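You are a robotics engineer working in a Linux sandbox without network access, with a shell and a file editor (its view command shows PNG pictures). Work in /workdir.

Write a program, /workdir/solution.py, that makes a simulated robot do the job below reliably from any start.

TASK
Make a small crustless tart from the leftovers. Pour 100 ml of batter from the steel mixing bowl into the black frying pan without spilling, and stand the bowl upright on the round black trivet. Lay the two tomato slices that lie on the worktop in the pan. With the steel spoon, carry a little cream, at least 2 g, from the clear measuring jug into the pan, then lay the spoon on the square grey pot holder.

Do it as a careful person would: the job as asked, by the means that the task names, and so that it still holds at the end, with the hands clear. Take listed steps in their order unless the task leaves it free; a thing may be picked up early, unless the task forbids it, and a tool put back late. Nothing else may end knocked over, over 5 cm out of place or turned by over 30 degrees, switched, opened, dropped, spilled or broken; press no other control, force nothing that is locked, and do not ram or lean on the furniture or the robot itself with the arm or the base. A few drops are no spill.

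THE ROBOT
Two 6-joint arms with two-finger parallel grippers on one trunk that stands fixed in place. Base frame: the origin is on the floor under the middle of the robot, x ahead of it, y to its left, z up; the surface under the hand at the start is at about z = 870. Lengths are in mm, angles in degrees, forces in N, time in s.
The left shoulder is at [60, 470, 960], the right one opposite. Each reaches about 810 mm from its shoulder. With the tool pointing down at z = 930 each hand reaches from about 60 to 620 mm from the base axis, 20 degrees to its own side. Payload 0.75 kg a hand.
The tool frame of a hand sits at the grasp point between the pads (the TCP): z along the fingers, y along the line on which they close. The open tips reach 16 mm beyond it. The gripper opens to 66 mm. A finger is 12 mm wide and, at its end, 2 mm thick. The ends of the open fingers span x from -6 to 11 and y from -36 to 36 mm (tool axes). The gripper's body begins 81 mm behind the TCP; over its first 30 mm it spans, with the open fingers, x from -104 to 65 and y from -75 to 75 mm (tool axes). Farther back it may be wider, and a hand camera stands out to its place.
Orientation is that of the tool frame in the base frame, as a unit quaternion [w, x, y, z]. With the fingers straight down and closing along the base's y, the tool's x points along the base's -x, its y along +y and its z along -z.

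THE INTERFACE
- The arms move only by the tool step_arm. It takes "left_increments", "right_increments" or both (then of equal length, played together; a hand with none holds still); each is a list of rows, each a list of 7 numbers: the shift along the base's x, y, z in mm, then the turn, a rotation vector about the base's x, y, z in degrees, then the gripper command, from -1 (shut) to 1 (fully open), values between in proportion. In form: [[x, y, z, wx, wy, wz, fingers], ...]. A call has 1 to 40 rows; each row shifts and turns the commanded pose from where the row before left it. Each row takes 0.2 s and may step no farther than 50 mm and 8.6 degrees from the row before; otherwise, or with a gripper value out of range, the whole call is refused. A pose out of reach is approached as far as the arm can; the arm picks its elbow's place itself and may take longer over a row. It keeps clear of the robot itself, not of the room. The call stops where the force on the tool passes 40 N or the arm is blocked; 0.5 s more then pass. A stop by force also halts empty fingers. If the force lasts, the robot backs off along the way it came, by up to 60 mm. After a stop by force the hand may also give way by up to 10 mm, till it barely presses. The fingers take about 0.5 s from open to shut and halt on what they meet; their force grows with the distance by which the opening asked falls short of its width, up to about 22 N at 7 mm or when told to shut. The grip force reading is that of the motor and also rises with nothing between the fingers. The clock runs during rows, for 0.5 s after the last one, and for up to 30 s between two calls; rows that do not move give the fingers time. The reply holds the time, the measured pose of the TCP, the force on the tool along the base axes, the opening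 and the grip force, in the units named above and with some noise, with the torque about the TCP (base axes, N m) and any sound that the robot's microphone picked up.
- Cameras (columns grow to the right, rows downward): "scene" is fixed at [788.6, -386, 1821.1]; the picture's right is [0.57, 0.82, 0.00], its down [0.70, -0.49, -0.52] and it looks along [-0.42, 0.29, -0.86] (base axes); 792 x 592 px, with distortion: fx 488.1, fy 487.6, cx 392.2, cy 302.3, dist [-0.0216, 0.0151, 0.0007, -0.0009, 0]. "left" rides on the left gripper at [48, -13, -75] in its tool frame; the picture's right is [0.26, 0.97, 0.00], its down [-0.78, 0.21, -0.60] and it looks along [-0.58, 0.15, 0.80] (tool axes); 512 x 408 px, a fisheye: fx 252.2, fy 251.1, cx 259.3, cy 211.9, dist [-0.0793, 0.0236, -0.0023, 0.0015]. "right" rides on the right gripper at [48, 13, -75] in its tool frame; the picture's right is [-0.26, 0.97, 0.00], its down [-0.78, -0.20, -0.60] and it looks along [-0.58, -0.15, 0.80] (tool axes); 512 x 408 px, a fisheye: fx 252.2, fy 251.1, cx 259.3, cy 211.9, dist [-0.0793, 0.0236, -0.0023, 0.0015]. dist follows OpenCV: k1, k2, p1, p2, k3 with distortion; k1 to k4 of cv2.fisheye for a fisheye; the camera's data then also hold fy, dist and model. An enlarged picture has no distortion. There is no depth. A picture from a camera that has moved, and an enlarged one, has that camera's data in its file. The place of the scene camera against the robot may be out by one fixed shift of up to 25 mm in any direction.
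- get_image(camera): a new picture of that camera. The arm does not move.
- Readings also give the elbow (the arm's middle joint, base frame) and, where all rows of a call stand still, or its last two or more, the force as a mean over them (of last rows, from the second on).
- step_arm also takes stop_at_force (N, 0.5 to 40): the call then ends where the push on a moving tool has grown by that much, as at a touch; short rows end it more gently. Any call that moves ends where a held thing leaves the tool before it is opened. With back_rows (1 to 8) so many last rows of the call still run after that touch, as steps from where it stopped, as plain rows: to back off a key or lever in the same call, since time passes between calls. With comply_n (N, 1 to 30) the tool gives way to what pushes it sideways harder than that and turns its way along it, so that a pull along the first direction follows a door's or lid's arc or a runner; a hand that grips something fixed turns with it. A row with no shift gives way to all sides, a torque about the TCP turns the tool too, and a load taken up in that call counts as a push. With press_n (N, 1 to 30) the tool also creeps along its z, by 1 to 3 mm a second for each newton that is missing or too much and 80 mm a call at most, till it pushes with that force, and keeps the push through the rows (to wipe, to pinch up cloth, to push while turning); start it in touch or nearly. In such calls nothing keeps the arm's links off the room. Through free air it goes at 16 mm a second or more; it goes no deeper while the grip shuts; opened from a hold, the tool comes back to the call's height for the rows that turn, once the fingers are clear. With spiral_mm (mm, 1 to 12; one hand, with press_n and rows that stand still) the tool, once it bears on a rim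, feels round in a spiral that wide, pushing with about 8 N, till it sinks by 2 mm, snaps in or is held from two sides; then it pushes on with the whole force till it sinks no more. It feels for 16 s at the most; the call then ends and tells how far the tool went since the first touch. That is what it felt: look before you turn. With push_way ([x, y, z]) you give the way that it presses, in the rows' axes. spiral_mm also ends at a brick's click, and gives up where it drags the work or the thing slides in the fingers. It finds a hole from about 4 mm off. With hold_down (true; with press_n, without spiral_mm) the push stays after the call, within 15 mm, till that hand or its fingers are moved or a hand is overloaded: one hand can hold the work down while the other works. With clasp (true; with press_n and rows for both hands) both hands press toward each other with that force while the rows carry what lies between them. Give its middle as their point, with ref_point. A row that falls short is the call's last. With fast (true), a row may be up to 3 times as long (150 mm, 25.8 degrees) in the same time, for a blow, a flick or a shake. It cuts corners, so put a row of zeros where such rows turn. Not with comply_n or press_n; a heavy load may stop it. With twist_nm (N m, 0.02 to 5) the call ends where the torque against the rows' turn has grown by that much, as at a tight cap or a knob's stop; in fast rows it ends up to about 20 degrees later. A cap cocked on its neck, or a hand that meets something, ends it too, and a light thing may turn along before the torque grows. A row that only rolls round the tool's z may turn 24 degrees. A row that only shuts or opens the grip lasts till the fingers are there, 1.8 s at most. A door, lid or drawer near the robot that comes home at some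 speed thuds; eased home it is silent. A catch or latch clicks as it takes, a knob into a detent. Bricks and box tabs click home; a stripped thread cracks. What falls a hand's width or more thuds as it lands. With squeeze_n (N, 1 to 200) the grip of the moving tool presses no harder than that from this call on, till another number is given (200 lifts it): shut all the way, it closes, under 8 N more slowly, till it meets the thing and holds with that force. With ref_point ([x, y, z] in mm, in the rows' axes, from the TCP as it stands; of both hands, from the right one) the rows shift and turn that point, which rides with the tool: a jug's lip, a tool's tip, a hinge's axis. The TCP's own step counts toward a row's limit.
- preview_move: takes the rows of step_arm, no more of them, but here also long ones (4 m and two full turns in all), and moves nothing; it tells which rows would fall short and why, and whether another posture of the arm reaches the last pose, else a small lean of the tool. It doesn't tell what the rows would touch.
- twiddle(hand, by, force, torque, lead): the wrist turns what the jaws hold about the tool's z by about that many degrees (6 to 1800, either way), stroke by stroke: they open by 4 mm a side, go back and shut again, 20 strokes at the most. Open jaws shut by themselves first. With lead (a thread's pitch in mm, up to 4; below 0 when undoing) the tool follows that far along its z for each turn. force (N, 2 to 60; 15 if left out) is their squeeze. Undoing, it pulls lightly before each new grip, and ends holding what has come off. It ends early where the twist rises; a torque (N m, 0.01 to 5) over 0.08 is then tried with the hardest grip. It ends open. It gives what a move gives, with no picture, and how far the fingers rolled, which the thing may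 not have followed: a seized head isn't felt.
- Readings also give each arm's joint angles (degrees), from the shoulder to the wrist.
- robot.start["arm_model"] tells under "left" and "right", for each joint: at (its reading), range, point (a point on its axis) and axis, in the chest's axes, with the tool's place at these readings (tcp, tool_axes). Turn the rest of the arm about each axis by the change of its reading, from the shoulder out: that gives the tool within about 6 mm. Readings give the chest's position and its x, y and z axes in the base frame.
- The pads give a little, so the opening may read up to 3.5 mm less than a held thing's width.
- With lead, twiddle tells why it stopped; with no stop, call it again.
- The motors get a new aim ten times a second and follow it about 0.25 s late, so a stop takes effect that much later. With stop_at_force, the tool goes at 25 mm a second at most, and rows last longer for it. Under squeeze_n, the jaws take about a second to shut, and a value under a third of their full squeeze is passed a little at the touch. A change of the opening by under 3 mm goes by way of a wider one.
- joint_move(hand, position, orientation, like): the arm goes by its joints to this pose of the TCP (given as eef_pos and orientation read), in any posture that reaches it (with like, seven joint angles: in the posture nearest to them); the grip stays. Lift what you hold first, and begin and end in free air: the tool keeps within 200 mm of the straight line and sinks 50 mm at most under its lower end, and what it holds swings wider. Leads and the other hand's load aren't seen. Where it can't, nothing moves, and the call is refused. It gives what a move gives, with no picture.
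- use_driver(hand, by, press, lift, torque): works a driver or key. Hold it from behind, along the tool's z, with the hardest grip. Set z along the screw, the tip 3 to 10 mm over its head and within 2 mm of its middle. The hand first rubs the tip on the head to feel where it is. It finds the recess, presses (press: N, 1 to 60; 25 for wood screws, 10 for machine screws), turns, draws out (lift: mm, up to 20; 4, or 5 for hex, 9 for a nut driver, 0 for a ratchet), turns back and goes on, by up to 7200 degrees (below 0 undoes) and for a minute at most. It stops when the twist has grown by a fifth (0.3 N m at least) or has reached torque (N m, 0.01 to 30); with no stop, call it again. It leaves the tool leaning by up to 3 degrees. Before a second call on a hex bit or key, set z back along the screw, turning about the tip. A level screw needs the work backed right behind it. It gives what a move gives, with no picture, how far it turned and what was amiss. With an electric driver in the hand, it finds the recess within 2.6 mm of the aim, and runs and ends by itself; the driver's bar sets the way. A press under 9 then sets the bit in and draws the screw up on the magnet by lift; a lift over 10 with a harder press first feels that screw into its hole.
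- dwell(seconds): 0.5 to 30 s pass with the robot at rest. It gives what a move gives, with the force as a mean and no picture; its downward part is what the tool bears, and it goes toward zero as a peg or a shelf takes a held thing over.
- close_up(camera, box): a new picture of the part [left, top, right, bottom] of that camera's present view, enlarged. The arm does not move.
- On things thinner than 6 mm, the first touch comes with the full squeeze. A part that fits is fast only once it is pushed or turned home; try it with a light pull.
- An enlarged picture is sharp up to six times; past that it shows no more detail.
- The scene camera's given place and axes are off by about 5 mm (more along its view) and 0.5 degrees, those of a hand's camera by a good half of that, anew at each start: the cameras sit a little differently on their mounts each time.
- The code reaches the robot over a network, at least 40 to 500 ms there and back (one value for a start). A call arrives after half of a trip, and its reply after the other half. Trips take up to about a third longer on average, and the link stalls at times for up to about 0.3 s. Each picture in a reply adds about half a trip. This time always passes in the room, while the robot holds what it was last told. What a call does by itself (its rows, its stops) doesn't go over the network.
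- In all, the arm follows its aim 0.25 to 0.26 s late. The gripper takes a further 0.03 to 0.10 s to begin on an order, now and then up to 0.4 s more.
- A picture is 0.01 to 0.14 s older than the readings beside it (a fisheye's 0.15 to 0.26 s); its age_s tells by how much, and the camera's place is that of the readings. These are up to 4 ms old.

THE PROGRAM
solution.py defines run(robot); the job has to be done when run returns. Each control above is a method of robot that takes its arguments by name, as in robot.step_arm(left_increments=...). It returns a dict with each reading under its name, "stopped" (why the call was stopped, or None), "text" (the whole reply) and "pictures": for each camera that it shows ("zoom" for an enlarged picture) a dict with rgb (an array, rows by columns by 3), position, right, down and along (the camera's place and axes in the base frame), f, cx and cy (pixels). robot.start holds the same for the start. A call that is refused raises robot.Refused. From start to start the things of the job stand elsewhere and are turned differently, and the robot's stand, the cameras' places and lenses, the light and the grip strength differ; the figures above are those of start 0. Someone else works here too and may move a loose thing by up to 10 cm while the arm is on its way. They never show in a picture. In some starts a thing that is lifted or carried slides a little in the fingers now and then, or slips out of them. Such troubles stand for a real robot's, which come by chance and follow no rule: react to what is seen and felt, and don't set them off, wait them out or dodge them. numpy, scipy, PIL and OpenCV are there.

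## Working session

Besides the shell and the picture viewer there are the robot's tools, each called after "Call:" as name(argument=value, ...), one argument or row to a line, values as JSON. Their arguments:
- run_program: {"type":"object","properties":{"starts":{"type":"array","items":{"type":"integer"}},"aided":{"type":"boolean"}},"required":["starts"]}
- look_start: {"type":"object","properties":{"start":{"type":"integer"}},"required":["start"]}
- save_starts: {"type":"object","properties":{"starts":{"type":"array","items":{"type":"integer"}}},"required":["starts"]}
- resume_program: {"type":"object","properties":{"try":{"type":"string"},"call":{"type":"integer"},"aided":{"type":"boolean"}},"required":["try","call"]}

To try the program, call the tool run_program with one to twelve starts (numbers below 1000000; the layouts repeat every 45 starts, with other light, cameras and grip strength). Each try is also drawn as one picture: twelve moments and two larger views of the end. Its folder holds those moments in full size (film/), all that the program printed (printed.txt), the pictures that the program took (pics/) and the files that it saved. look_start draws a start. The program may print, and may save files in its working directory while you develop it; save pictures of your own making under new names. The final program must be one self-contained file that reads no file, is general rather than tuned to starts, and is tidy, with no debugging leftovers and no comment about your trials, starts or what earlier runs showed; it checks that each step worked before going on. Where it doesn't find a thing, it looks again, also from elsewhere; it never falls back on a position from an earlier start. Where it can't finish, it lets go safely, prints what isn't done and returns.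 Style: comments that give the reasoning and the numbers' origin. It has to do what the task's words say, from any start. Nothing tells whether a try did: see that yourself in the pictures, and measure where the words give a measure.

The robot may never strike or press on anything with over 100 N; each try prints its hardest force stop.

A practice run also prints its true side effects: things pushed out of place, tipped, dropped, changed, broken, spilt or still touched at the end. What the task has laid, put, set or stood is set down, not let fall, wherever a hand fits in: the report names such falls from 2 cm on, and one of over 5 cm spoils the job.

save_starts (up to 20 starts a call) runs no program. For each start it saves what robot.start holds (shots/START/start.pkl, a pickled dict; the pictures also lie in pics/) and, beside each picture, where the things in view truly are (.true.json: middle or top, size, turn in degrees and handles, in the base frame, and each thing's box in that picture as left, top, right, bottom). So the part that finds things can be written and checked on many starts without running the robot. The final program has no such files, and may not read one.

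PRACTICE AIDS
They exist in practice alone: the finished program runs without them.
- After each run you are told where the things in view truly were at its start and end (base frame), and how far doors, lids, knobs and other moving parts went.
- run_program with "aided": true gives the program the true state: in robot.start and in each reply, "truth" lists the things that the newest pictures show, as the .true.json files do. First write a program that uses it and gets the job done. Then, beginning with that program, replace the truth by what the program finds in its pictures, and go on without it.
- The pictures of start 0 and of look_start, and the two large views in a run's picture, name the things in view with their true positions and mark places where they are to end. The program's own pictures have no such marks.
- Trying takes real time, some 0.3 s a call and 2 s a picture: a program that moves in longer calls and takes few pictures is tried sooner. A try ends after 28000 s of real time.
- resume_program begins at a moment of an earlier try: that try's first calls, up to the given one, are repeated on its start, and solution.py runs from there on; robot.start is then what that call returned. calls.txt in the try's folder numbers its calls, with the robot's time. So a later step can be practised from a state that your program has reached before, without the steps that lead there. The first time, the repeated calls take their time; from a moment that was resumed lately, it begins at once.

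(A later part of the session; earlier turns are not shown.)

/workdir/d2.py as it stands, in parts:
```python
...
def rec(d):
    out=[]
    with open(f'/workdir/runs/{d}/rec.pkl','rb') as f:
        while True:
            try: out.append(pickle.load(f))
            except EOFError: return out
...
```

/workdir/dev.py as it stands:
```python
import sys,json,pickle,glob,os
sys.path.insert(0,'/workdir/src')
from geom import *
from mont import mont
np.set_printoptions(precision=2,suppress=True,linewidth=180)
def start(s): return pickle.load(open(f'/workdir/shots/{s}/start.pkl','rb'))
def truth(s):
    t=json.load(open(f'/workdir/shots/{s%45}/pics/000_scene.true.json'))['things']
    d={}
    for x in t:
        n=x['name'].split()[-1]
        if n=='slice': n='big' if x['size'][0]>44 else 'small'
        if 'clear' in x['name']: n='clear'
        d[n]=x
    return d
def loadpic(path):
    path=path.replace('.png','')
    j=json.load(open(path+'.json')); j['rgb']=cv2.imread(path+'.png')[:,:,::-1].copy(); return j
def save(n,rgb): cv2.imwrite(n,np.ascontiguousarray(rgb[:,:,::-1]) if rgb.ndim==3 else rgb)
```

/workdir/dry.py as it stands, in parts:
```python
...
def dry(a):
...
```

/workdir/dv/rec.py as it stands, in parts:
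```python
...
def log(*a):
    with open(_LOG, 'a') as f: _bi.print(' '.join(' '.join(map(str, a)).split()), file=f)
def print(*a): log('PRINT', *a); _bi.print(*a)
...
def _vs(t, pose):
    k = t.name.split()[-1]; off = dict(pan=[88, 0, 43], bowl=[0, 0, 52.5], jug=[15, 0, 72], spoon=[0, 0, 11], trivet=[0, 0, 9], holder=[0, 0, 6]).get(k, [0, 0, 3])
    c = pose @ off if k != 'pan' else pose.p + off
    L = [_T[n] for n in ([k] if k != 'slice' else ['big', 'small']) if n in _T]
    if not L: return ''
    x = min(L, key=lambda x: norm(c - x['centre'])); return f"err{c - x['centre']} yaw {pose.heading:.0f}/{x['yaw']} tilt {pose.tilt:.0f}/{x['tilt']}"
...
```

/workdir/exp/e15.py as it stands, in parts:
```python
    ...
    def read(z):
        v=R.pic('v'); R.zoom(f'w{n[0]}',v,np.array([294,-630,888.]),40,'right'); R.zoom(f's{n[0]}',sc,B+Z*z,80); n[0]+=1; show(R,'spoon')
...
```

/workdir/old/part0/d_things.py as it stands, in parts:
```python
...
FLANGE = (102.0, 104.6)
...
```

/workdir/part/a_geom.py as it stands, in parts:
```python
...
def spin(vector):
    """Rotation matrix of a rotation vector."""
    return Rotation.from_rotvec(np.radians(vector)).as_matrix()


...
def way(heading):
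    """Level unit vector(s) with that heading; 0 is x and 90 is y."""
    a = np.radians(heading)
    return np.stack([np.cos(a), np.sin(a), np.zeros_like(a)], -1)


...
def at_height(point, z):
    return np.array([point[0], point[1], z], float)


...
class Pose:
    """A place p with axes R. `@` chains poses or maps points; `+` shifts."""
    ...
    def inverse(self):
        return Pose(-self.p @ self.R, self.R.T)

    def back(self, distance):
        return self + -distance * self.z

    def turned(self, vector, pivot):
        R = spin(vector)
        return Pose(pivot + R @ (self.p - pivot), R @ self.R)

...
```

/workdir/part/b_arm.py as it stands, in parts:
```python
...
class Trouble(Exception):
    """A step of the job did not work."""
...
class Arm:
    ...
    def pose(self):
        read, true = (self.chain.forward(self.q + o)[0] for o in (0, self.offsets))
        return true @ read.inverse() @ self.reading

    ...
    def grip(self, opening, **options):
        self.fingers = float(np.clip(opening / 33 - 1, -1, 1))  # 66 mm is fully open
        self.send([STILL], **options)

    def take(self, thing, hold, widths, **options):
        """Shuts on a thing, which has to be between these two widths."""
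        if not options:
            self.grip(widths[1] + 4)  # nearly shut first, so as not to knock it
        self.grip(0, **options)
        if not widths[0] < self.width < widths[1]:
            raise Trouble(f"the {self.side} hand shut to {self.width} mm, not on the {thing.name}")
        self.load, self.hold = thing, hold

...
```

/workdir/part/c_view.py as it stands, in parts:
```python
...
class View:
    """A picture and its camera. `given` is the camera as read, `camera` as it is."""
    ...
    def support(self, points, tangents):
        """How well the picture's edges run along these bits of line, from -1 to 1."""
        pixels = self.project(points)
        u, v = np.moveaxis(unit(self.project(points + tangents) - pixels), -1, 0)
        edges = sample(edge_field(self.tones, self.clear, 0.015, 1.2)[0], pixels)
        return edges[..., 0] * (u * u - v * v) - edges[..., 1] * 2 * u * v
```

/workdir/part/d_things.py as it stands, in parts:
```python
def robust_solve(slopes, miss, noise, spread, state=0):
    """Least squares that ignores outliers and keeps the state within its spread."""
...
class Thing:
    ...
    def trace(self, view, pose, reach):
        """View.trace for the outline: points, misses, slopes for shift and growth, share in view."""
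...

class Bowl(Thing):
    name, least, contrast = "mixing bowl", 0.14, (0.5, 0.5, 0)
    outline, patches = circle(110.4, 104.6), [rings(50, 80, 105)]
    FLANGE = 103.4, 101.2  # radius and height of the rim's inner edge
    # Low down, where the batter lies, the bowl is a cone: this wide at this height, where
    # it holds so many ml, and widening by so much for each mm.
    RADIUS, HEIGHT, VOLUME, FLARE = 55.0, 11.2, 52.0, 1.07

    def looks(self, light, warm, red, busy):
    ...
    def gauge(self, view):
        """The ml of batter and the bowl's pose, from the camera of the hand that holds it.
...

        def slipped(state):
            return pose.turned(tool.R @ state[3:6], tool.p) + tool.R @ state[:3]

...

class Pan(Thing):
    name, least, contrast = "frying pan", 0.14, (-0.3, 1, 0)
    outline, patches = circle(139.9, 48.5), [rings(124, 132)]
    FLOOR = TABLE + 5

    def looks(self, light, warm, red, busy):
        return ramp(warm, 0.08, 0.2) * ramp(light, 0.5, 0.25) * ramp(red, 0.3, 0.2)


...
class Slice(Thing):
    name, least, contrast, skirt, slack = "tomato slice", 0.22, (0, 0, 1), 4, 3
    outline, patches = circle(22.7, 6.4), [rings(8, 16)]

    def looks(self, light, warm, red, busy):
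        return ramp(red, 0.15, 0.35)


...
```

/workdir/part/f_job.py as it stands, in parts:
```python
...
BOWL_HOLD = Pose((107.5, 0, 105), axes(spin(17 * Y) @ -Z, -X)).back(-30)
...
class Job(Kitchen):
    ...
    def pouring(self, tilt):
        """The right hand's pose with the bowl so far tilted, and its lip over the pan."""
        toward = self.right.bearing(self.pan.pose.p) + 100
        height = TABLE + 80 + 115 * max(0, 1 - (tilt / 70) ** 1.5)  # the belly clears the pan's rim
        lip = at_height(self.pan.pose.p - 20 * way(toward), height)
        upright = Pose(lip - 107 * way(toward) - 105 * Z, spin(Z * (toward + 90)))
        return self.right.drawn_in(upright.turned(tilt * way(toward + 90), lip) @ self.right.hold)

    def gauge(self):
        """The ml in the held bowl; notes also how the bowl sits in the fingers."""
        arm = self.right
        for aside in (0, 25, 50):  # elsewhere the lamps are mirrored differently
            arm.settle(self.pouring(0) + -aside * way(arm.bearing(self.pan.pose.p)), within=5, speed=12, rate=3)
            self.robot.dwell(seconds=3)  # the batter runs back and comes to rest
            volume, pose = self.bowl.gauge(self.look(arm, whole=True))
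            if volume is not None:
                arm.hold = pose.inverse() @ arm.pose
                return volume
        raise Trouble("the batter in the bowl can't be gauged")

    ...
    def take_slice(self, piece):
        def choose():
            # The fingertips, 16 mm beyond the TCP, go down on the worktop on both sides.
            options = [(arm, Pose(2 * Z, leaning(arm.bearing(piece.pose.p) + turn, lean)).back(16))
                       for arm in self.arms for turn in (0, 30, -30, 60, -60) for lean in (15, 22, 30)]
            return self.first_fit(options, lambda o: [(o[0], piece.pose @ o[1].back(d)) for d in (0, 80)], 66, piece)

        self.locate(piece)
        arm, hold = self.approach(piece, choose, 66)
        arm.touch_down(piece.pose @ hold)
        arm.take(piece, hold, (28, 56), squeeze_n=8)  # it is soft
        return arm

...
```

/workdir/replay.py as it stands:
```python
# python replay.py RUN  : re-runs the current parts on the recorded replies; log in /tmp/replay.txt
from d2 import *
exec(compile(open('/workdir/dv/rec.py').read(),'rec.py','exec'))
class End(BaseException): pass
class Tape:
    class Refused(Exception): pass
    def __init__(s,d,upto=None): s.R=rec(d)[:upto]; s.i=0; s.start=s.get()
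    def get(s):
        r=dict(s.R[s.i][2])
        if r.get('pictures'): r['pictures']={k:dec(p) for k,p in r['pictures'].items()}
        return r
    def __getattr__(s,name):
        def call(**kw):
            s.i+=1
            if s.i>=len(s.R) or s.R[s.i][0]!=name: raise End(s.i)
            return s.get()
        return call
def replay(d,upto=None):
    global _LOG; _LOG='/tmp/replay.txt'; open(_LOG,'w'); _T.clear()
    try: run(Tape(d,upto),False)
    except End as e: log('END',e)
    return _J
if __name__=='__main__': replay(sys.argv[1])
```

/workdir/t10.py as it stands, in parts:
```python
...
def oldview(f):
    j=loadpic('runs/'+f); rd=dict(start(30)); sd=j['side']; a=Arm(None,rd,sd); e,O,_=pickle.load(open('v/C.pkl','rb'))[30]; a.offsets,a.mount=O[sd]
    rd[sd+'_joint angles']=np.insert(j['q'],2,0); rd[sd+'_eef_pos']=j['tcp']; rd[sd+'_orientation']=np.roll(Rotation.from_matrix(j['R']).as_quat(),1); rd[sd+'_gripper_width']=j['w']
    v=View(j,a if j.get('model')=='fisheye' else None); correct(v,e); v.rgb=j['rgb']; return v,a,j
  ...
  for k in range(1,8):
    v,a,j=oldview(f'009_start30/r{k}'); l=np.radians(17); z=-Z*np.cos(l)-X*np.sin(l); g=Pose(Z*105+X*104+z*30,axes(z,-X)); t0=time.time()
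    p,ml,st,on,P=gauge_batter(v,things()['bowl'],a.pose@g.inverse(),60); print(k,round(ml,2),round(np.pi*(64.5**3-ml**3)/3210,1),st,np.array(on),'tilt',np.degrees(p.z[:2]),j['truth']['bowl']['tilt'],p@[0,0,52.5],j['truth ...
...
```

```bash
cd /workdir; python - <<'E'
s=open('part/d_things.py').read()
a=s.index('        def slipped(state):'); b=s.index('class Pan')
s=s[:a]+'''        def slipped(state):  # the fingers bear on the rim, 30 mm behind the TCP
            return pose.turned(tool.R @ state[3:6], tool.back(30).p) + tool.R @ state[:3]

        def edges(state):
            now = slipped(state)
            return np.array([self.pool(now, state[6], rays),
                             now @ (self.radius * outer + Z * self.height),
                             now @ (self.FLANGE[0] * inner + Z * self.FLANGE[1])])

        # The steel mirrors the pool, so search for the pool before following any edge.
        trials = np.mgrid[-30:31:2, -30:31:2, 45:76].reshape(3, -1).T
        pools = pose @ (16 * Z) + (trials * [1, 1, 0])[:, None] + trials[:, 2, None, None] * rays
        pool = pools[view.support(pools[:, ::3], np.cross(Z, rays[::3])).mean(1).argmax()]
        pool = pool.mean(0) + (pool - pool.mean(0)) @ spin(Z * pose.heading).T
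        outward = np.array([rays, outer, inner]) @ pose.R.T
        seen, seen_miss, seen_gain = view.trace(pool, outward[0], None, 4)
        # The bowl can swing about the fingers and slide along them, but hardly across.
        spread = np.array([1, 1.5, 8, 4, 6, 6, 1e3])

        def fit(slide, swing):
            state = np.array([0, 0, slide, 0, swing, 0, self.RADIUS])
            for reach in (0, 0, 12, 10, 8, 5, 3, 3):
                lines = edges(state)
                moves = np.stack([edges(state + 0.1 * e) - lines for e in np.eye(7)], -1) / 0.1
                traces = [(seen, seen_miss + (seen_gain * (pool - lines[0])[seen]).sum(1), seen_gain)]
                traces += [view.trace(lines[i], outward[i], None, reach) for i in (1, 2) if reach]
                slopes = [np.einsum("ni,nij->nj", gain, move[found])
                          for (found, _, gain), move in zip(traces, moves)]
                misses = [miss for _, miss, _ in traces]
                state += robust_solve(np.vstack(slopes), np.concatenate(misses),
                                      reach / 4 or 10, spread, state * (reach > 0))
            return min((np.abs(miss) < 1.2).sum() for miss in misses), state

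        count, state = max((fit(slide, swing) for slide in (0, 8, -8) for swing in (0, 7, -7)),
                           key=lambda result: result[0])
        if count < 27:  # a third of each edge
            return None, pose
        cone = np.pi * (state[6] ** 3 - self.RADIUS ** 3) / (3 * self.FLARE)
        return self.VOLUME + cone / 1000, slipped(state)


'''+s[b:]
open('part/d_things.py','w').write(s)
E
cat > t16.py <<'E'
from d2 import *
from t10 import dots,oldview
src=open('part/d_things.py').read(); src=src[src.index('class Bowl'):src.index('class Pan')].replace("        if count < 27","        global LL; LL=count,state\n        if count < 27")
exec(src); L=[]; g=np.random.default_rng(0)
for vd,p,h in [pickle.load(open('v/G.pkl','rb'))[i] for i in (0,2,3,5,6,8,9,10)]:
    v=View.__new__(View); v.__dict__.update(vd); L.append((v,Pose(p['p'],p['R']),Pose(h['p'],h['R'])))
for k in (1,2,3,4):
    v,a,j=oldview(f'009_start30/r{k}'); v.clear=v.whole; L.append((v,a.pose,a.pose@BOWL_HOLD.inverse()))
for v,p,h in L:
    t0=time.time()
    for i in range(4):
        hh=h.turned(p.R@(g.uniform(-1,1,3)*[3,9,5]*(i>0)),p.back(30).p)+p.z*g.uniform(-9,9)*(i>0)
        v.arm=type('A',(),dict(pose=p,held=hh))(); r=Bowl().gauge(v)[0]; print(r and round(r,1),LL[0],LL[1] if i==0 else '',end=' | ')
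    print(round((time.time()-t0)/4,1))
E
python t16.py
```

```text
Traceback (most recent call last):
  File "/workdir/t16.py", line 8, in <module>
    v,a,j=oldview(f'009_start30/r{k}'); v.clear=v.whole; L.append((v,a.pose,a.pose@BOWL_HOLD.inverse()))
          ~~~~~~~^^^^^^^^^^^^^^^^^^^^^
  File "/workdir/t10.py", line 7, in oldview
    v=View(j,a if j.get('model')=='fisheye' else None); correct(v,e); v.rgb=j['rgb']; return v,a,j
                                                        ^^^^^^^
NameError: name 'correct' is not defined
```

```bash
cd /workdir; sed -i "s/correct(v,e); v.rgb=j/Kitchen.correct(type('K',(),dict(scene_error=e)),v); v.rgb=j/" t10.py; python t16.py
```

```text
153.6 50 [ 0.    3.12 -1.36  0.87 -0.39 -1.18 64.65] | 153.4 52  | 152.8 53  | 157.9 50  | 0.3
152.8 49 [ 0.04  3.28 -1.18  1.25 -0.38 -0.94 64.59] | 155.1 47  | 157.1 49  | 153.7 48  | 0.3
155.9 46 [-0.22  1.84 -1.94 -0.44 -0.14  2.65 64.83] | 155.6 46  | 155.1 46  | 161.5 46  | 0.3
155.5 45 [-0.06  1.79 -2.28 -0.31 -0.25  2.62 64.8 ] | 154.3 44  | 160.0 40  | 158.2 43  | 0.3
152.3 48 [ 0.12  3.12 -2.1   2.26  0.46 -0.05 64.54] | 152.9 44  | 152.8 48  | 152.0 44  | 0.2
151.9 40 [ 0.11  2.85 -1.8   2.05  0.76  0.17 64.51] | 151.7 44  | 152.1 45  | 152.2 42  | 0.2
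153.3 44 [-0.01  1.54  0.25  1.72 -1.03 -1.83 64.62] | 156.9 41  | 152.8 44  | 154.0 45  | 0.3
85.4 47 [ 0.    0.07 -0.45 -0.2   0.8  -0.39 58.53] | 89.3 45  | 87.4 45  | 87.7 44  | 0.3
114.7 43 [ 0.1   1.04 -5.51  0.42  3.12 -2.04 61.31] | 114.2 42  | 116.9 44  | 116.0 44  | 0.3
75.5 42 [ 0.05 -0.02 -4.86 -1.46  2.54 -4.3  57.53] | 74.2 41  | 74.0 39  | 82.6 43  | 0.3
53.7 44 [ 0.01  0.64 -6.02 -0.78  2.89 -3.51 55.19] | 52.7 46  | 52.9 42  | 57.0 45  | 0.3
35.7 45 [-0.02  0.09 -3.64 -2.21  2.95 -4.96 53.09] | 34.3 42  | 35.5 41  | 34.0 44  | 0.3
```

```bash
cd /workdir; python - <<'E'
s=open('part/d_things.py').read()
s=s.replace('''                traces = [(seen, seen_miss + (seen_gain * (pool - lines[0])[seen]).sum(1), seen_gain)]
                traces += [view.trace(lines[i], outward[i], None, reach) for i in (1, 2) if reach]
''','''                if reach:
                    traces = [view.trace(line, out, None, min(reach, most))
                              for line, out, most in zip(lines, outward, (4, 12, 12))]
                else:  # first lay the pool where it was found
                    traces = [(seen, seen_miss + (seen_gain * (pool - lines[0])[seen]).sum(1), seen_gain)]
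''')
open('part/d_things.py','w').write(s)
E
python t16.py | sed 's/\[.*\]//'
```

```text
153.4 50  | 153.4 52  | 153.3 53  | 153.7 50  | 0.4
153.6 49  | 153.5 48  | 153.6 48  | 153.6 49  | 0.4
155.2 46  | 155.2 47  | 155.0 48  | 154.8 46  | 0.3
155.1 44  | 155.2 45  | 154.9 43  | 155.4 44  | 0.3
152.2 48  | 152.7 44  | 152.8 48  | 152.7 47  | 0.3
152.0 41  | 151.9 44  | 152.2 44  | 152.3 41  | 0.4
152.2 43  | 152.3 43  | 152.1 44  | 152.3 44  | 0.3
85.2 46  | 85.0 45  | 84.9 45  | 84.8 45  | 0.3
114.0 43  | 113.8 42  | 114.1 45  | 114.1 44  | 0.3
73.8 42  | 73.8 41  | 73.9 41  | 73.4 43  | 0.3
52.7 43  | 52.4 46  | 52.6 43  | 52.9 45  | 0.3
33.8 45  | 33.7 43  | 33.7 41  | 33.7 44  | 0.3
```

```bash
cd /workdir; python - <<'E'
s=open('part/b_arm.py').read()
a=s.index('    def take(self')
s=s[:a]+'''    def take(self, thing, hold, widths, squeeze=200):
        """Shuts on a thing, which has to be between these two widths."""
        self.grip(widths[1] + 4)  # nearly shut first, so as not to knock it
        self.grip(0, squeeze_n=squeeze)
        if not widths[0] < self.width < widths[1]:
            raise Trouble(f"the {self.side} hand shut to {self.width} mm, not on the {thing.name}")
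        self.load, self.hold = thing, hold

    def release(self, opening):
        self.load = None
        self.grip(min(self.width + 8, opening))  # gently at first
        self.grip(opening)
'''
open('part/b_arm.py','w').write(s)
s=open('part/f_job.py').read()
s=s.replace("(28, 56), squeeze_n=8)","(28, 58), squeeze=7)")
s=s.replace('''        lip = at_height(self.pan.pose.p - 20 * way(toward), height)
''','''        ahead = np.interp(tilt, [0, 36], [80, -10])  # upright, its foot drips into the pan
        lip = at_height(self.pan.pose.p + ahead * way(toward), height)
''')
s=s.replace("@ self.right.hold)\n\n    def gauge","@ self.right.hold, 32)\n\n    def gauge")
s=s.replace("within=5, speed=12, rate=3)\n            self.robot.dwell","within=10, speed=12, rate=3)\n            self.robot.dwell")
open('part/f_job.py','w').write(s)
s=open('part/d_things.py').read()
s=s.replace('"tomato slice", 0.22','"tomato slice", 0.15')
open('part/d_things.py','w').write(s)
s=open('dv/rec.py').read()
s=s.replace("    L = [_T[n]","    if k == 'jug' and k in _T and pose.heading == 0: c = pose.p + 15 * way(_T[k]['yaw']) + 72 * Z\n    L = [_T[n]").replace("pose.heading == 0","abs(pose.heading) < 1e-3")
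open('dv/rec.py','w').write(s)
E
python - <<'E'
import re,glob
for f in glob.glob('/workdir/runs/042*/log.txt'):
    F=[(round(sum(int(x)**2 for x in m.group(1).split(','))**.5),l[:50]) for l in open(f) for m in [re.search(r' F (\S+)',l)] if m]; print(sorted(F)[-2:])
E
OMP_NUM_THREADS=1 python dry.py 0 "[3,4,36]" | cut -c1-420; python build.py dv/rec.py
```

```text
[(37, '#98 t180.9 pour_batter/gauge/settle r5 [ 570.7 -21'), (38, '#138 t251.5 pour_batter/gauge/settle r3 [ 573.5 -2')]
[(31, '#63 t102.8 pour_batter/gauge/settle r29 [ 543.3 -1'), (35, '#67 t106.7 pour_batter/gauge/settle r1 [ 544.4 -17')]
[(35, '#78 t130.2 pour_batter/gauge/settle r5 [ 571.2 -21'), (35, '#97 t160.9 pour_batter/gauge/settle r5 [ 571.3 -21')]
[(31, '#97 t138.9 pour_batter/gauge/settle r5 [ 538.8 -18'), (32, '#79 t113.9 pour_batter/gauge/settle r2 [ 542.3 -17')]
3  173 [] {} Trouble: the right hand shut to 6 mm, not on the tomato slice. Not done: laying the first slice in the pan; laying the second slice in the pan; carrying cream into the pan; laying the spoon on the pot holder 
4  173 [] {} Trouble: the right hand shut to 6 mm, not on the tomato slice. Not done: laying the first slice in the pan; laying the second slice in the pan; carrying cream into the pan; laying the spoon on the pot holder 
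36  174 [] {} Trouble: the right hand shut to 6 mm, not on the tomato slice. Not done: laying the first slice in the pan; laying the second slice in the pan; carrying cream into the pan; laying the spoon on the pot holder 
```

Call:
run_program(
  starts=[101,104,107,110,113,118,122,125,129,133,136,139],
  aided=true,
)

```text
start 101: the program ran to its end; ended at 414 s after 312 calls; force stops 0; side effects: none; picture: runs/043_start101/film.png
truly, at the start (base frame, mm): steel mixing bowl middle [366.0, -361.0, 922.0], turned -85.0 degrees; frying pan middle [578.0, -30.0, 913.0], turned 0.0 degrees; trivet middle [600.0, -290.0, 879.0], turned -90.0 degrees; tomato slice middle [289.0, -154.0, 873.0], turned 103.0 degrees; tomato slice middle [298.0, -17.0, 873.0], turned 102.0 degrees; steel spoon middle [344.0, 146.0, 881.0], turned -1.0 degrees; measuring jug middle [440.0, 216.0, 942.0], turned -90.0 degrees; pot holder middle [310.0, 483.0, 876.0], turned -179.0 degrees
truly, at the end (base frame, mm): steel mixing bowl middle [602.0, -288.0, 940.0], turned -85.0 degrees; frying pan middle [576.0, -37.0, 913.0], turned -2.0 degrees; trivet middle [600.0, -290.0, 879.0], turned -90.0 degrees; tomato slice middle [289.0, -154.0, 873.0], turned 103.0 degrees; tomato slice middle [527.0, -71.0, 878.0], turned -64.0 degrees; steel spoon middle [344.0, 146.0, 881.0], turned -1.0 degrees; measuring jug middle [440.0, 216.0, 942.0], turned -90.0 degrees; pot holder middle [310.0, 483.0, 876.0], turned -179.0 degrees
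truly, parts that move: top worktop drawer slides from 0 (shut) to 475 (open) mm: 0 at the start, 0 to 0 on the way, 0 at the end; kitchen scale tare button slides from 0 (shut) to 2 (open) mm: -0 at the start, -0 to -0 on the way, -0 at the end; second worktop drawer slides from 0 (shut) to 475 (open) mm: 0 at the start, 0 to 0 on the way, 0 at the end; right base cupboard door turns from 0 (shut) to 108 (open) degrees: 0 at the start, 0 to 0 on the way, 0 at the end
Poured 100 ml of batter.
Trouble: the frying pan can't be found.
Trouble: the frying pan can't be found.
Trouble: the frying pan can't be found.
Not done: laying the second slice in the pan; carrying cream into the pan; laying the spoon on the pot holder

start 104: the program ran to its end; ended at 481 s after 332 calls; force stops 0; side effects: none; picture: runs/043_start104/film.png
truly, at the start (base frame, mm): steel mixing bowl middle [325.0, -324.0, 922.0], turned -94.0 degrees; frying pan middle [578.0, 20.0, 913.0], turned 0.0 degrees; trivet middle [600.0, -240.0, 879.0], turned -90.0 degrees; tomato slice middle [294.0, -102.0, 873.0], turned -10.0 degrees; tomato slice middle [277.0, -8.0, 873.0], turned -165.0 degrees; steel spoon middle [345.0, 202.0, 881.0], turned 0.0 degrees; measuring jug middle [416.0, 314.0, 942.0], turned 177.0 degrees; pot holder middle [385.0, 529.0, 876.0], turned -164.0 degrees
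truly, at the end (base frame, mm): steel mixing bowl middle [599.0, -240.0, 940.0], turned -102.0 degrees; frying pan middle [578.0, 19.0, 913.0], turned 0.0 degrees; trivet middle [600.0, -240.0, 879.0], turned -90.0 degrees; tomato slice middle [294.0, -102.0, 873.0], turned -10.0 degrees; tomato slice middle [482.0, -45.0, 878.0], turned -179.0 degrees; steel spoon middle [345.0, 202.0, 881.0], turned 0.0 degrees; measuring jug middle [416.0, 314.0, 942.0], turned 177.0 degrees; pot holder middle [385.0, 529.0, 876.0], turned -164.0 degrees
truly, parts that move: top worktop drawer slides from 0 (shut) to 475 (open) mm: 0 at the start, 0 to 0 on the way, 0 at the end; kitchen scale tare button slides from 0 (shut) to 2 (open) mm: -0 at the start, -0 to -0 on the way, -0 at the end; second worktop drawer slides from 0 (shut) to 475 (open) mm: 0 at the start, 0 to 0 on the way, 0 at the end; right base cupboard door turns from 0 (shut) to 108 (open) degrees: 0 at the start, 0 to 0 on the way, 0 at the end
Poured 117 ml of batter.
Trouble: the right arm was stopped: stopped in row 1 (right hand): the held thing left the tool; the commanded pose is now the measured one.
Trouble: the frying pan can't be found.
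Trouble: the frying pan can't be found.
Trouble: the frying pan can't be found.
Not done: laying the second slice in the pan; carrying cream into the pan; laying the spoon on the pot holder

start 107: the program ran to its end; ended at 538 s after 325 calls; force stops 0; side effects: none; picture: runs/043_start107/film.png
truly, at the start (base frame, mm): steel mixing bowl middle [387.0, -380.0, 922.0], turned 71.0 degrees; frying pan middle [628.0, -30.0, 913.0], turned 0.0 degrees; trivet middle [650.0, -290.0, 879.0], turned -90.0 degrees; tomato slice middle [356.0, -47.0, 873.0], turned 20.0 degrees; tomato slice middle [310.0, 55.0, 873.0], turned 159.0 degrees; steel spoon middle [394.0, 146.0, 881.0], turned -1.0 degrees; measuring jug middle [490.0, 216.0, 942.0], turned -90.0 degrees; pot holder middle [415.0, 506.0, 876.0], turned 165.0 degrees
truly, at the end (base frame, mm): steel mixing bowl middle [650.0, -290.0, 940.0], turned 73.0 degrees; frying pan middle [627.0, -33.0, 913.0], turned -1.0 degrees; trivet middle [650.0, -290.0, 879.0], turned -90.0 degrees; tomato slice middle [529.0, -97.0, 878.0], turned 30.0 degrees; tomato slice middle [310.0, 55.0, 873.0], turned 159.0 degrees; steel spoon middle [394.0, 146.0, 881.0], turned -1.0 degrees; measuring jug middle [490.0, 216.0, 942.0], turned -90.0 degrees; pot holder middle [415.0, 506.0, 876.0], turned 165.0 degrees
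truly, parts that move: top worktop drawer slides from 0 (shut) to 475 (open) mm: 0 at the start, 0 to 0 on the way, 0 at the end; kitchen scale tare button slides from 0 (shut) to 2 (open) mm: -0 at the start, -0 to -0 on the way, -0 at the end; second worktop drawer slides from 0 (shut) to 475 (open) mm: 0 at the start, 0 to 0 on the way, 0 at the end; right base cupboard door turns from 0 (shut) to 108 (open) degrees: 0 at the start, 0 to 0 on the way, 0 at the end
Poured 102 ml of batter.
Trouble: the frying pan can't be found.
Trouble: the frying pan can't be found.
Trouble: the frying pan can't be found.
Not done: laying the second slice in the pan; carrying cream into the pan; laying the spoon on the pot holder

start 110: the program ran to its end; ended at 449 s after 301 calls; force stops 0; side effects: none; picture: runs/043_start110/film.png
truly, at the start (base frame, mm): steel mixing bowl middle [424.0, -307.0, 922.0], turned -92.0 degrees; frying pan middle [678.0, -30.0, 913.0], turned 0.0 degrees; trivet middle [700.0, -290.0, 879.0], turned -90.0 degrees; tomato slice middle [388.0, -58.0, 873.0], turned -165.0 degrees; tomato slice middle [390.0, 78.0, 873.0], turned 92.0 degrees; steel spoon middle [444.0, 146.0, 881.0], turned -1.0 degrees; measuring jug middle [540.0, 216.0, 942.0], turned -90.0 degrees; pot holder middle [456.0, 501.0, 876.0], turned 18.0 degrees
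truly, at the end (base frame, mm): steel mixing bowl middle [702.0, -288.0, 940.0], turned -100.0 degrees; frying pan middle [677.0, -33.0, 913.0], turned -1.0 degrees; trivet middle [700.0, -290.0, 879.0], turned -90.0 degrees; tomato slice middle [388.0, -58.0, 873.0], turned -165.0 degrees; tomato slice middle [582.0, -93.0, 878.0], turned 63.0 degrees; steel spoon middle [444.0, 146.0, 881.0], turned -1.0 degrees; measuring jug middle [540.0, 216.0, 942.0], turned -90.0 degrees; pot holder middle [456.0, 501.0, 876.0], turned 18.0 degrees
truly, parts that move: top worktop drawer slides from 0 (shut) to 475 (open) mm: 0 at the start, 0 to 0 on the way, 0 at the end; kitchen scale tare button slides from 0 (shut) to 2 (open) mm: -0 at the start, -0 to -0 on the way, -0 at the end; second worktop drawer slides from 0 (shut) to 475 (open) mm: 0 at the start, 0 to 0 on the way, 0 at the end; right base cupboard door turns from 0 (shut) to 108 (open) degrees: 0 at the start, 0 to 0 on the way, 0 at the end
Poured 114 ml of batter.
Trouble: the frying pan can't be found.
Trouble: the frying pan can't be found.
Trouble: the frying pan can't be found.
Not done: laying the second slice in the pan; carrying cream into the pan; laying the spoon on the pot holder

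start 113: the program ran to its end; ended at 431 s after 268 calls; force stops 0; side effects: spilled 13 ml or g; tomato slice was dropped, not set down; something was spilt; picture: runs/043_start113/film.png
truly, at the start (base frame, mm): steel mixing bowl middle [358.0, -379.0, 922.0], turned 176.0 degrees; frying pan middle [578.0, -30.0, 913.0], turned 0.0 degrees; trivet middle [665.0, -292.0, 879.0], turned 87.0 degrees; tomato slice middle [280.0, -168.0, 873.0], turned -49.0 degrees; tomato slice middle [296.0, -76.0, 873.0], turned -122.0 degrees; steel spoon middle [345.0, 152.0, 881.0], turned 0.0 degrees; measuring jug middle [470.0, 280.0, 942.0], turned -179.0 degrees; pot holder middle [361.0, 463.0, 876.0], turned -174.0 degrees
truly, at the end (base frame, mm): steel mixing bowl middle [666.0, -291.0, 940.0], turned 176.0 degrees; frying pan middle [577.0, -34.0, 913.0], turned -1.0 degrees; trivet middle [665.0, -292.0, 879.0], turned 87.0 degrees; tomato slice middle [404.0, -32.0, 899.0], turned -145.0 degrees; tomato slice middle [296.0, -76.0, 873.0], turned -122.0 degrees; steel spoon middle [345.0, 152.0, 881.0], turned 0.0 degrees; measuring jug middle [470.0, 280.0, 942.0], turned -179.0 degrees; pot holder middle [361.0, 463.0, 876.0], turned -174.0 degrees
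truly, parts that move: top worktop drawer slides from 0 (shut) to 475 (open) mm: 0 at the start, 0 to 0 on the way, 0 at the end; kitchen scale tare button slides from 0 (shut) to 2 (open) mm: -0 at the start, -0 to -0 on the way, -0 at the end; second worktop drawer slides from 0 (shut) to 475 (open) mm: 0 at the start, 0 to 0 on the way, 0 at the end; right base cupboard door turns from 0 (shut) to 108 (open) degrees: 0 at the start, 0 to 0 on the way, 0 at the end
Poured 101 ml of batter.
Trouble: the slice is not seen in the pan.
Trouble: the tomato slice can't be found.
Trouble: the tomato slice can't be found.
Not done: laying the first slice in the pan; laying the second slice in the pan; carrying cream into the pan; laying the spoon on the pot holder

start 118: the program ran to its end; ended at 405 s after 288 calls; force stops 0; side effects: spilled 19 ml or g; tomato slice was dropped, not set down; something was spilt; tomato slice was let fall 9 cm into its place; picture: runs/043_start118/film.png
truly, at the start (base frame, mm): steel mixing bowl middle [344.0, -299.0, 922.0], turned 13.0 degrees; frying pan middle [578.0, 20.0, 913.0], turned 0.0 degrees; trivet middle [600.0, -240.0, 879.0], turned -90.0 degrees; tomato slice middle [303.0, -82.0, 873.0], turned -43.0 degrees; tomato slice middle [261.0, 1.0, 873.0], turned 44.0 degrees; steel spoon middle [344.0, 196.0, 881.0], turned -1.0 degrees; measuring jug middle [440.0, 266.0, 942.0], turned -90.0 degrees; pot holder middle [388.0, 549.0, 876.0], turned 71.0 degrees
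truly, at the end (base frame, mm): steel mixing bowl middle [603.0, -237.0, 940.0], turned 6.0 degrees; frying pan middle [577.0, 18.0, 913.0], turned -1.0 degrees; trivet middle [600.0, -240.0, 879.0], turned -90.0 degrees; tomato slice middle [303.0, -82.0, 873.0], turned -43.0 degrees; tomato slice middle [286.0, 163.0, 873.0], turned 138.0 degrees; steel spoon middle [344.0, 197.0, 881.0], turned -2.0 degrees; measuring jug middle [440.0, 266.0, 942.0], turned -90.0 degrees; pot holder middle [388.0, 549.0, 876.0], turned 71.0 degrees
truly, parts that move: top worktop drawer slides from 0 (shut) to 475 (open) mm: 0 at the start, 0 to 0 on the way, 0 at the end; kitchen scale tare button slides from 0 (shut) to 2 (open) mm: -0 at the start, -0 to -0 on the way, -0 at the end; second worktop drawer slides from 0 (shut) to 475 (open) mm: 0 at the start, 0 to 0 on the way, 0 at the end; right base cupboard door turns from 0 (shut) to 108 (open) degrees: 0 at the start, 0 to 0 on the way, 0 at the end
Poured 111 ml of batter.
Trouble: the slice is not seen in the pan.
Trouble: the slice is not seen in the pan.
Trouble: the frying pan can't be found.
Not done: laying the first slice in the pan; laying the second slice in the pan; carrying cream into the pan; laying the spoon on the pot holder

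start 122: the program ran to its end; ended at 198 s after 113 calls; force stops 0; side effects: mixing bowl is still touched; picture: runs/043_start122/film.png
truly, at the start (base frame, mm): steel mixing bowl middle [334.0, -359.0, 922.0], turned 167.0 degrees; frying pan middle [578.0, -30.0, 913.0], turned 0.0 degrees; trivet middle [623.0, -292.0, 879.0], turned 5.0 degrees; tomato slice middle [299.0, -116.0, 873.0], turned 9.0 degrees; tomato slice middle [307.0, 46.0, 873.0], turned 114.0 degrees; steel spoon middle [344.0, 146.0, 881.0], turned -1.0 degrees; measuring jug middle [440.0, 216.0, 942.0], turned -90.0 degrees; pot holder middle [337.0, 473.0, 876.0], turned -37.0 degrees
truly, at the end (base frame, mm): steel mixing bowl middle [475.0, -75.0, 1009.0], turned -154.0 degrees; frying pan middle [578.0, -30.0, 913.0], turned 0.0 degrees; trivet middle [623.0, -292.0, 879.0], turned 5.0 degrees; tomato slice middle [299.0, -116.0, 873.0], turned 9.0 degrees; tomato slice middle [307.0, 46.0, 873.0], turned 114.0 degrees; steel spoon middle [344.0, 146.0, 881.0], turned -1.0 degrees; measuring jug middle [440.0, 216.0, 942.0], turned -90.0 degrees; pot holder middle [337.0, 473.0, 876.0], turned -37.0 degrees; whisk middle [655.0, -435.0, 897.0], turned 2.0 degrees; top worktop drawer middle [468.0, -497.0, 746.0], slid to 0.0 (shut 0.0, open 475.0)
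truly, parts that move: top worktop drawer slides from 0 (shut) to 475 (open) mm: 0 at the start, 0 to 0 on the way, 0 at the end; kitchen scale tare button slides from 0 (shut) to 2 (open) mm: -0 at the start, -0 to -0 on the way, -0 at the end; second worktop drawer slides from 0 (shut) to 475 (open) mm: 0 at the start, 0 to 0 on the way, 0 at the end
Trouble: the batter in the bowl can't be gauged.
Trouble: the batter in the bowl can't be gauged.
Trouble: the batter in the bowl can't be gauged.
Not done: pouring the batter; standing the bowl on the trivet; laying the first slice in the pan; laying the second slice in the pan; carrying cream into the pan; laying the spoon on the pot holder

start 125: the program ran to its end; ended at 402 s after 236 calls; force stops 0; side effects: spilled 13 ml or g; tomato slice was dropped, not set down; something was spilt; tomato slice was let fall 5 cm into its place; picture: runs/043_start125/film.png
truly, at the start (base frame, mm): steel mixing bowl middle [338.0, -333.0, 922.0], turned -91.0 degrees; frying pan middle [578.0, -30.0, 913.0], turned 0.0 degrees; trivet middle [600.0, -290.0, 879.0], turned -90.0 degrees; tomato slice middle [282.0, -153.0, 873.0], turned -109.0 degrees; tomato slice middle [315.0, 9.0, 873.0], turned -175.0 degrees; steel spoon middle [344.0, 146.0, 881.0], turned -1.0 degrees; measuring jug middle [440.0, 216.0, 942.0], turned -90.0 degrees; pot holder middle [350.0, 507.0, 876.0], turned 93.0 degrees
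truly, at the end (base frame, mm): steel mixing bowl middle [602.0, -290.0, 940.0], turned -99.0 degrees; frying pan middle [577.0, -32.0, 913.0], turned 0.0 degrees; trivet middle [600.0, -290.0, 879.0], turned -90.0 degrees; tomato slice middle [447.0, -110.0, 899.0], turned 82.0 degrees; tomato slice middle [315.0, 9.0, 873.0], turned -175.0 degrees; steel spoon middle [344.0, 146.0, 881.0], turned -1.0 degrees; measuring jug middle [440.0, 216.0, 942.0], turned -90.0 degrees; pot holder middle [350.0, 507.0, 876.0], turned 93.0 degrees
truly, parts that move: top worktop drawer slides from 0 (shut) to 475 (open) mm: 0 at the start, 0 to 0 on the way, 0 at the end; kitchen scale tare button slides from 0 (shut) to 2 (open) mm: -0 at the start, -0 to -0 on the way, -0 at the end; second worktop drawer slides from 0 (shut) to 475 (open) mm: 0 at the start, 0 to 0 on the way, 0 at the end; right base cupboard door turns from 0 (shut) to 108 (open) degrees: 0 at the start, 0 to 0 on the way, 0 at the end
Poured 109 ml of batter.
Trouble: the slice is not seen in the pan.
Trouble: the right hand shut to 0.0 mm, not on the tomato slice.
Trouble: the slice is not seen in the pan.
Not done: laying the first slice in the pan; laying the second slice in the pan; carrying cream into the pan; laying the spoon on the pot holder

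start 129: the program ran to its end; ended at 540 s after 303 calls; force stops 0; side effects: none; picture: runs/043_start129/film.png
truly, at the start (base frame, mm): steel mixing bowl middle [480.0, -310.0, 922.0], turned -90.0 degrees; frying pan middle [678.0, -30.0, 913.0], turned 0.0 degrees; trivet middle [700.0, -290.0, 879.0], turned -90.0 degrees; tomato slice middle [390.0, -180.0, 873.0], turned -90.0 degrees; tomato slice middle [388.0, -108.0, 873.0], turned -59.0 degrees; steel spoon middle [444.0, 146.0, 881.0], turned -1.0 degrees; measuring jug middle [540.0, 216.0, 942.0], turned -90.0 degrees; pot holder middle [443.0, 501.0, 876.0], turned 108.0 degrees
truly, at the end (base frame, mm): steel mixing bowl middle [700.0, -289.0, 940.0], turned -95.0 degrees; frying pan middle [676.0, -37.0, 913.0], turned -1.0 degrees; trivet middle [700.0, -290.0, 879.0], turned -90.0 degrees; tomato slice middle [390.0, -180.0, 873.0], turned -90.0 degrees; tomato slice middle [580.0, -100.0, 878.0], turned -103.0 degrees; steel spoon middle [444.0, 146.0, 881.0], turned -1.0 degrees; measuring jug middle [540.0, 216.0, 942.0], turned -90.0 degrees; pot holder middle [443.0, 501.0, 876.0], turned 108.0 degrees
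truly, parts that move: top worktop drawer slides from 0 (shut) to 475 (open) mm: 0 at the start, 0 to 0 on the way, 0 at the end; kitchen scale tare button slides from 0 (shut) to 2 (open) mm: -0 at the start, -0 to -0 on the way, -0 at the end; second worktop drawer slides from 0 (shut) to 475 (open) mm: 0 at the start, 0 to 0 on the way, 0 at the end; right base cupboard door turns from 0 (shut) to 108 (open) degrees: 0 at the start, 0 to 0 on the way, 0 at the end
Poured 106 ml of batter.
Trouble: the frying pan can't be found.
Trouble: the frying pan can't be found.
Trouble: the frying pan can't be found.
Not done: laying the second slice in the pan; carrying cream into the pan; laying the spoon on the pot holder

start 133: the program ran to its end; ended at 441 s after 306 calls; force stops 0; side effects: none; picture: runs/043_start133/film.png
truly, at the start (base frame, mm): steel mixing bowl middle [402.0, -391.0, 922.0], turned 95.0 degrees; frying pan middle [628.0, -30.0, 913.0], turned 0.0 degrees; trivet middle [650.0, -290.0, 879.0], turned -90.0 degrees; tomato slice middle [351.0, -60.0, 873.0], turned 144.0 degrees; tomato slice middle [329.0, 60.0, 873.0], turned -94.0 degrees; steel spoon middle [394.0, 146.0, 881.0], turned -1.0 degrees; measuring jug middle [490.0, 216.0, 942.0], turned -90.0 degrees; pot holder middle [392.0, 446.0, 876.0], turned 142.0 degrees
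truly, at the end (base frame, mm): steel mixing bowl middle [652.0, -291.0, 940.0], turned 102.0 degrees; frying pan middle [628.0, -30.0, 913.0], turned 0.0 degrees; trivet middle [650.0, -290.0, 879.0], turned -90.0 degrees; tomato slice middle [351.0, -60.0, 873.0], turned 144.0 degrees; tomato slice middle [533.0, -97.0, 878.0], turned -116.0 degrees; steel spoon middle [394.0, 146.0, 881.0], turned -1.0 degrees; measuring jug middle [490.0, 216.0, 942.0], turned -90.0 degrees; pot holder middle [392.0, 446.0, 876.0], turned 142.0 degrees
truly, parts that move: top worktop drawer slides from 0 (shut) to 475 (open) mm: 0 at the start, 0 to 0 on the way, 0 at the end; kitchen scale tare button slides from 0 (shut) to 2 (open) mm: -0 at the start, -0 to -0 on the way, -0 at the end; second worktop drawer slides from 0 (shut) to 475 (open) mm: 0 at the start, 0 to 0 on the way, 0 at the end; right base cupboard door turns from 0 (shut) to 108 (open) degrees: 0 at the start, 0 to 0 on the way, 0 at the end
Poured 113 ml of batter.
Trouble: the frying pan can't be found.
Trouble: the frying pan can't be found.
Trouble: the frying pan can't be found.
Not done: laying the second slice in the pan; carrying cream into the pan; laying the spoon on the pot holder

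start 136: the program ran to its end; ended at 318 s after 223 calls; force stops 0; side effects: spilled 12 ml or g; something was spilt; picture: runs/043_start136/film.png
truly, at the start (base frame, mm): steel mixing bowl middle [430.0, -310.0, 922.0], turned -90.0 degrees; frying pan middle [628.0, -30.0, 913.0], turned 0.0 degrees; trivet middle [679.0, -289.0, 879.0], turned 7.0 degrees; tomato slice middle [351.0, -72.0, 873.0], turned -17.0 degrees; tomato slice middle [349.0, 12.0, 873.0], turned -93.0 degrees; steel spoon middle [394.0, 146.0, 881.0], turned -1.0 degrees; measuring jug middle [490.0, 216.0, 942.0], turned -90.0 degrees; pot holder middle [385.0, 462.0, 876.0], turned -56.0 degrees
truly, at the end (base frame, mm): steel mixing bowl middle [677.0, -288.0, 940.0], turned -96.0 degrees; frying pan middle [627.0, -32.0, 913.0], turned -1.0 degrees; trivet middle [679.0, -289.0, 879.0], turned 7.0 degrees; tomato slice middle [403.0, 356.0, 894.0], turned 166.0 degrees; tomato slice middle [349.0, 12.0, 873.0], turned -93.0 degrees; steel spoon middle [394.0, 146.0, 881.0], turned -1.0 degrees; measuring jug middle [490.0, 216.0, 942.0], turned -90.0 degrees; pot holder middle [385.0, 462.0, 876.0], turned -56.0 degrees
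truly, parts that move: top worktop drawer slides from 0 (shut) to 475 (open) mm: 0 at the start, 0 to 0 on the way, 0 at the end; kitchen scale tare button slides from 0 (shut) to 2 (open) mm: -0 at the start, -0 to -0 on the way, -0 at the end; second worktop drawer slides from 0 (shut) to 475 (open) mm: 0 at the start, 0 to 0 on the way, 0 at the end; right base cupboard door turns from 0 (shut) to 108 (open) degrees: 0 at the start, 0 to 0 on the way, 0 at the end
Poured 98 ml of batter.
Trouble: the right hand shut to 0.1 mm, not on the tomato slice.
Trouble: the right hand shut to 0.0 mm, not on the tomato slice.
Trouble: the slice is not seen in the pan.
Not done: laying the first slice in the pan; laying the second slice in the pan; carrying cream into the pan; laying the spoon on the pot holder

start 139: the program ran to its end; ended at 429 s after 306 calls; force stops 0; side effects: spilled 8 ml or g; something was spilt; picture: runs/043_start139/film.png
truly, at the start (base frame, mm): steel mixing bowl middle [399.0, -318.0, 922.0], turned -7.0 degrees; frying pan middle [628.0, -30.0, 913.0], turned 0.0 degrees; trivet middle [703.0, -285.0, 879.0], turned -177.0 degrees; tomato slice middle [347.0, -151.0, 873.0], turned 73.0 degrees; tomato slice middle [325.0, -29.0, 873.0], turned 140.0 degrees; steel spoon middle [394.0, 146.0, 881.0], turned -1.0 degrees; measuring jug middle [490.0, 216.0, 942.0], turned -90.0 degrees; pot holder middle [409.0, 460.0, 876.0], turned 19.0 degrees
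truly, at the end (base frame, mm): steel mixing bowl middle [702.0, -293.0, 940.0], turned -16.0 degrees; frying pan middle [627.0, -37.0, 913.0], turned -2.0 degrees; trivet middle [703.0, -285.0, 879.0], turned -177.0 degrees; tomato slice middle [347.0, -151.0, 873.0], turned 73.0 degrees; tomato slice middle [507.0, -22.0, 895.0], turned 177.0 degrees; steel spoon middle [394.0, 146.0, 881.0], turned -1.0 degrees; measuring jug middle [490.0, 216.0, 942.0], turned -90.0 degrees; pot holder middle [409.0, 460.0, 876.0], turned 19.0 degrees
truly, parts that move: top worktop drawer slides from 0 (shut) to 475 (open) mm: 0 at the start, 0 to 0 on the way, 0 at the end; kitchen scale tare button slides from 0 (shut) to 2 (open) mm: -0 at the start, -0 to -0 on the way, -0 at the end; second worktop drawer slides from 0 (shut) to 475 (open) mm: 0 at the start, 0 to 0 on the way, 0 at the end; right base cupboard door turns from 0 (shut) to 108 (open) degrees: 0 at the start, 0 to 0 on the way, 0 at the end
Poured 101 ml of batter.
Trouble: the slice is not seen in the pan.
Trouble: the frying pan can't be found.
Trouble: the frying pan can't be found.
Trouble: the frying pan can't be found.
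Not done: laying the second slice in the pan; carrying cream into the pan; laying the spoon on the pot holder
```

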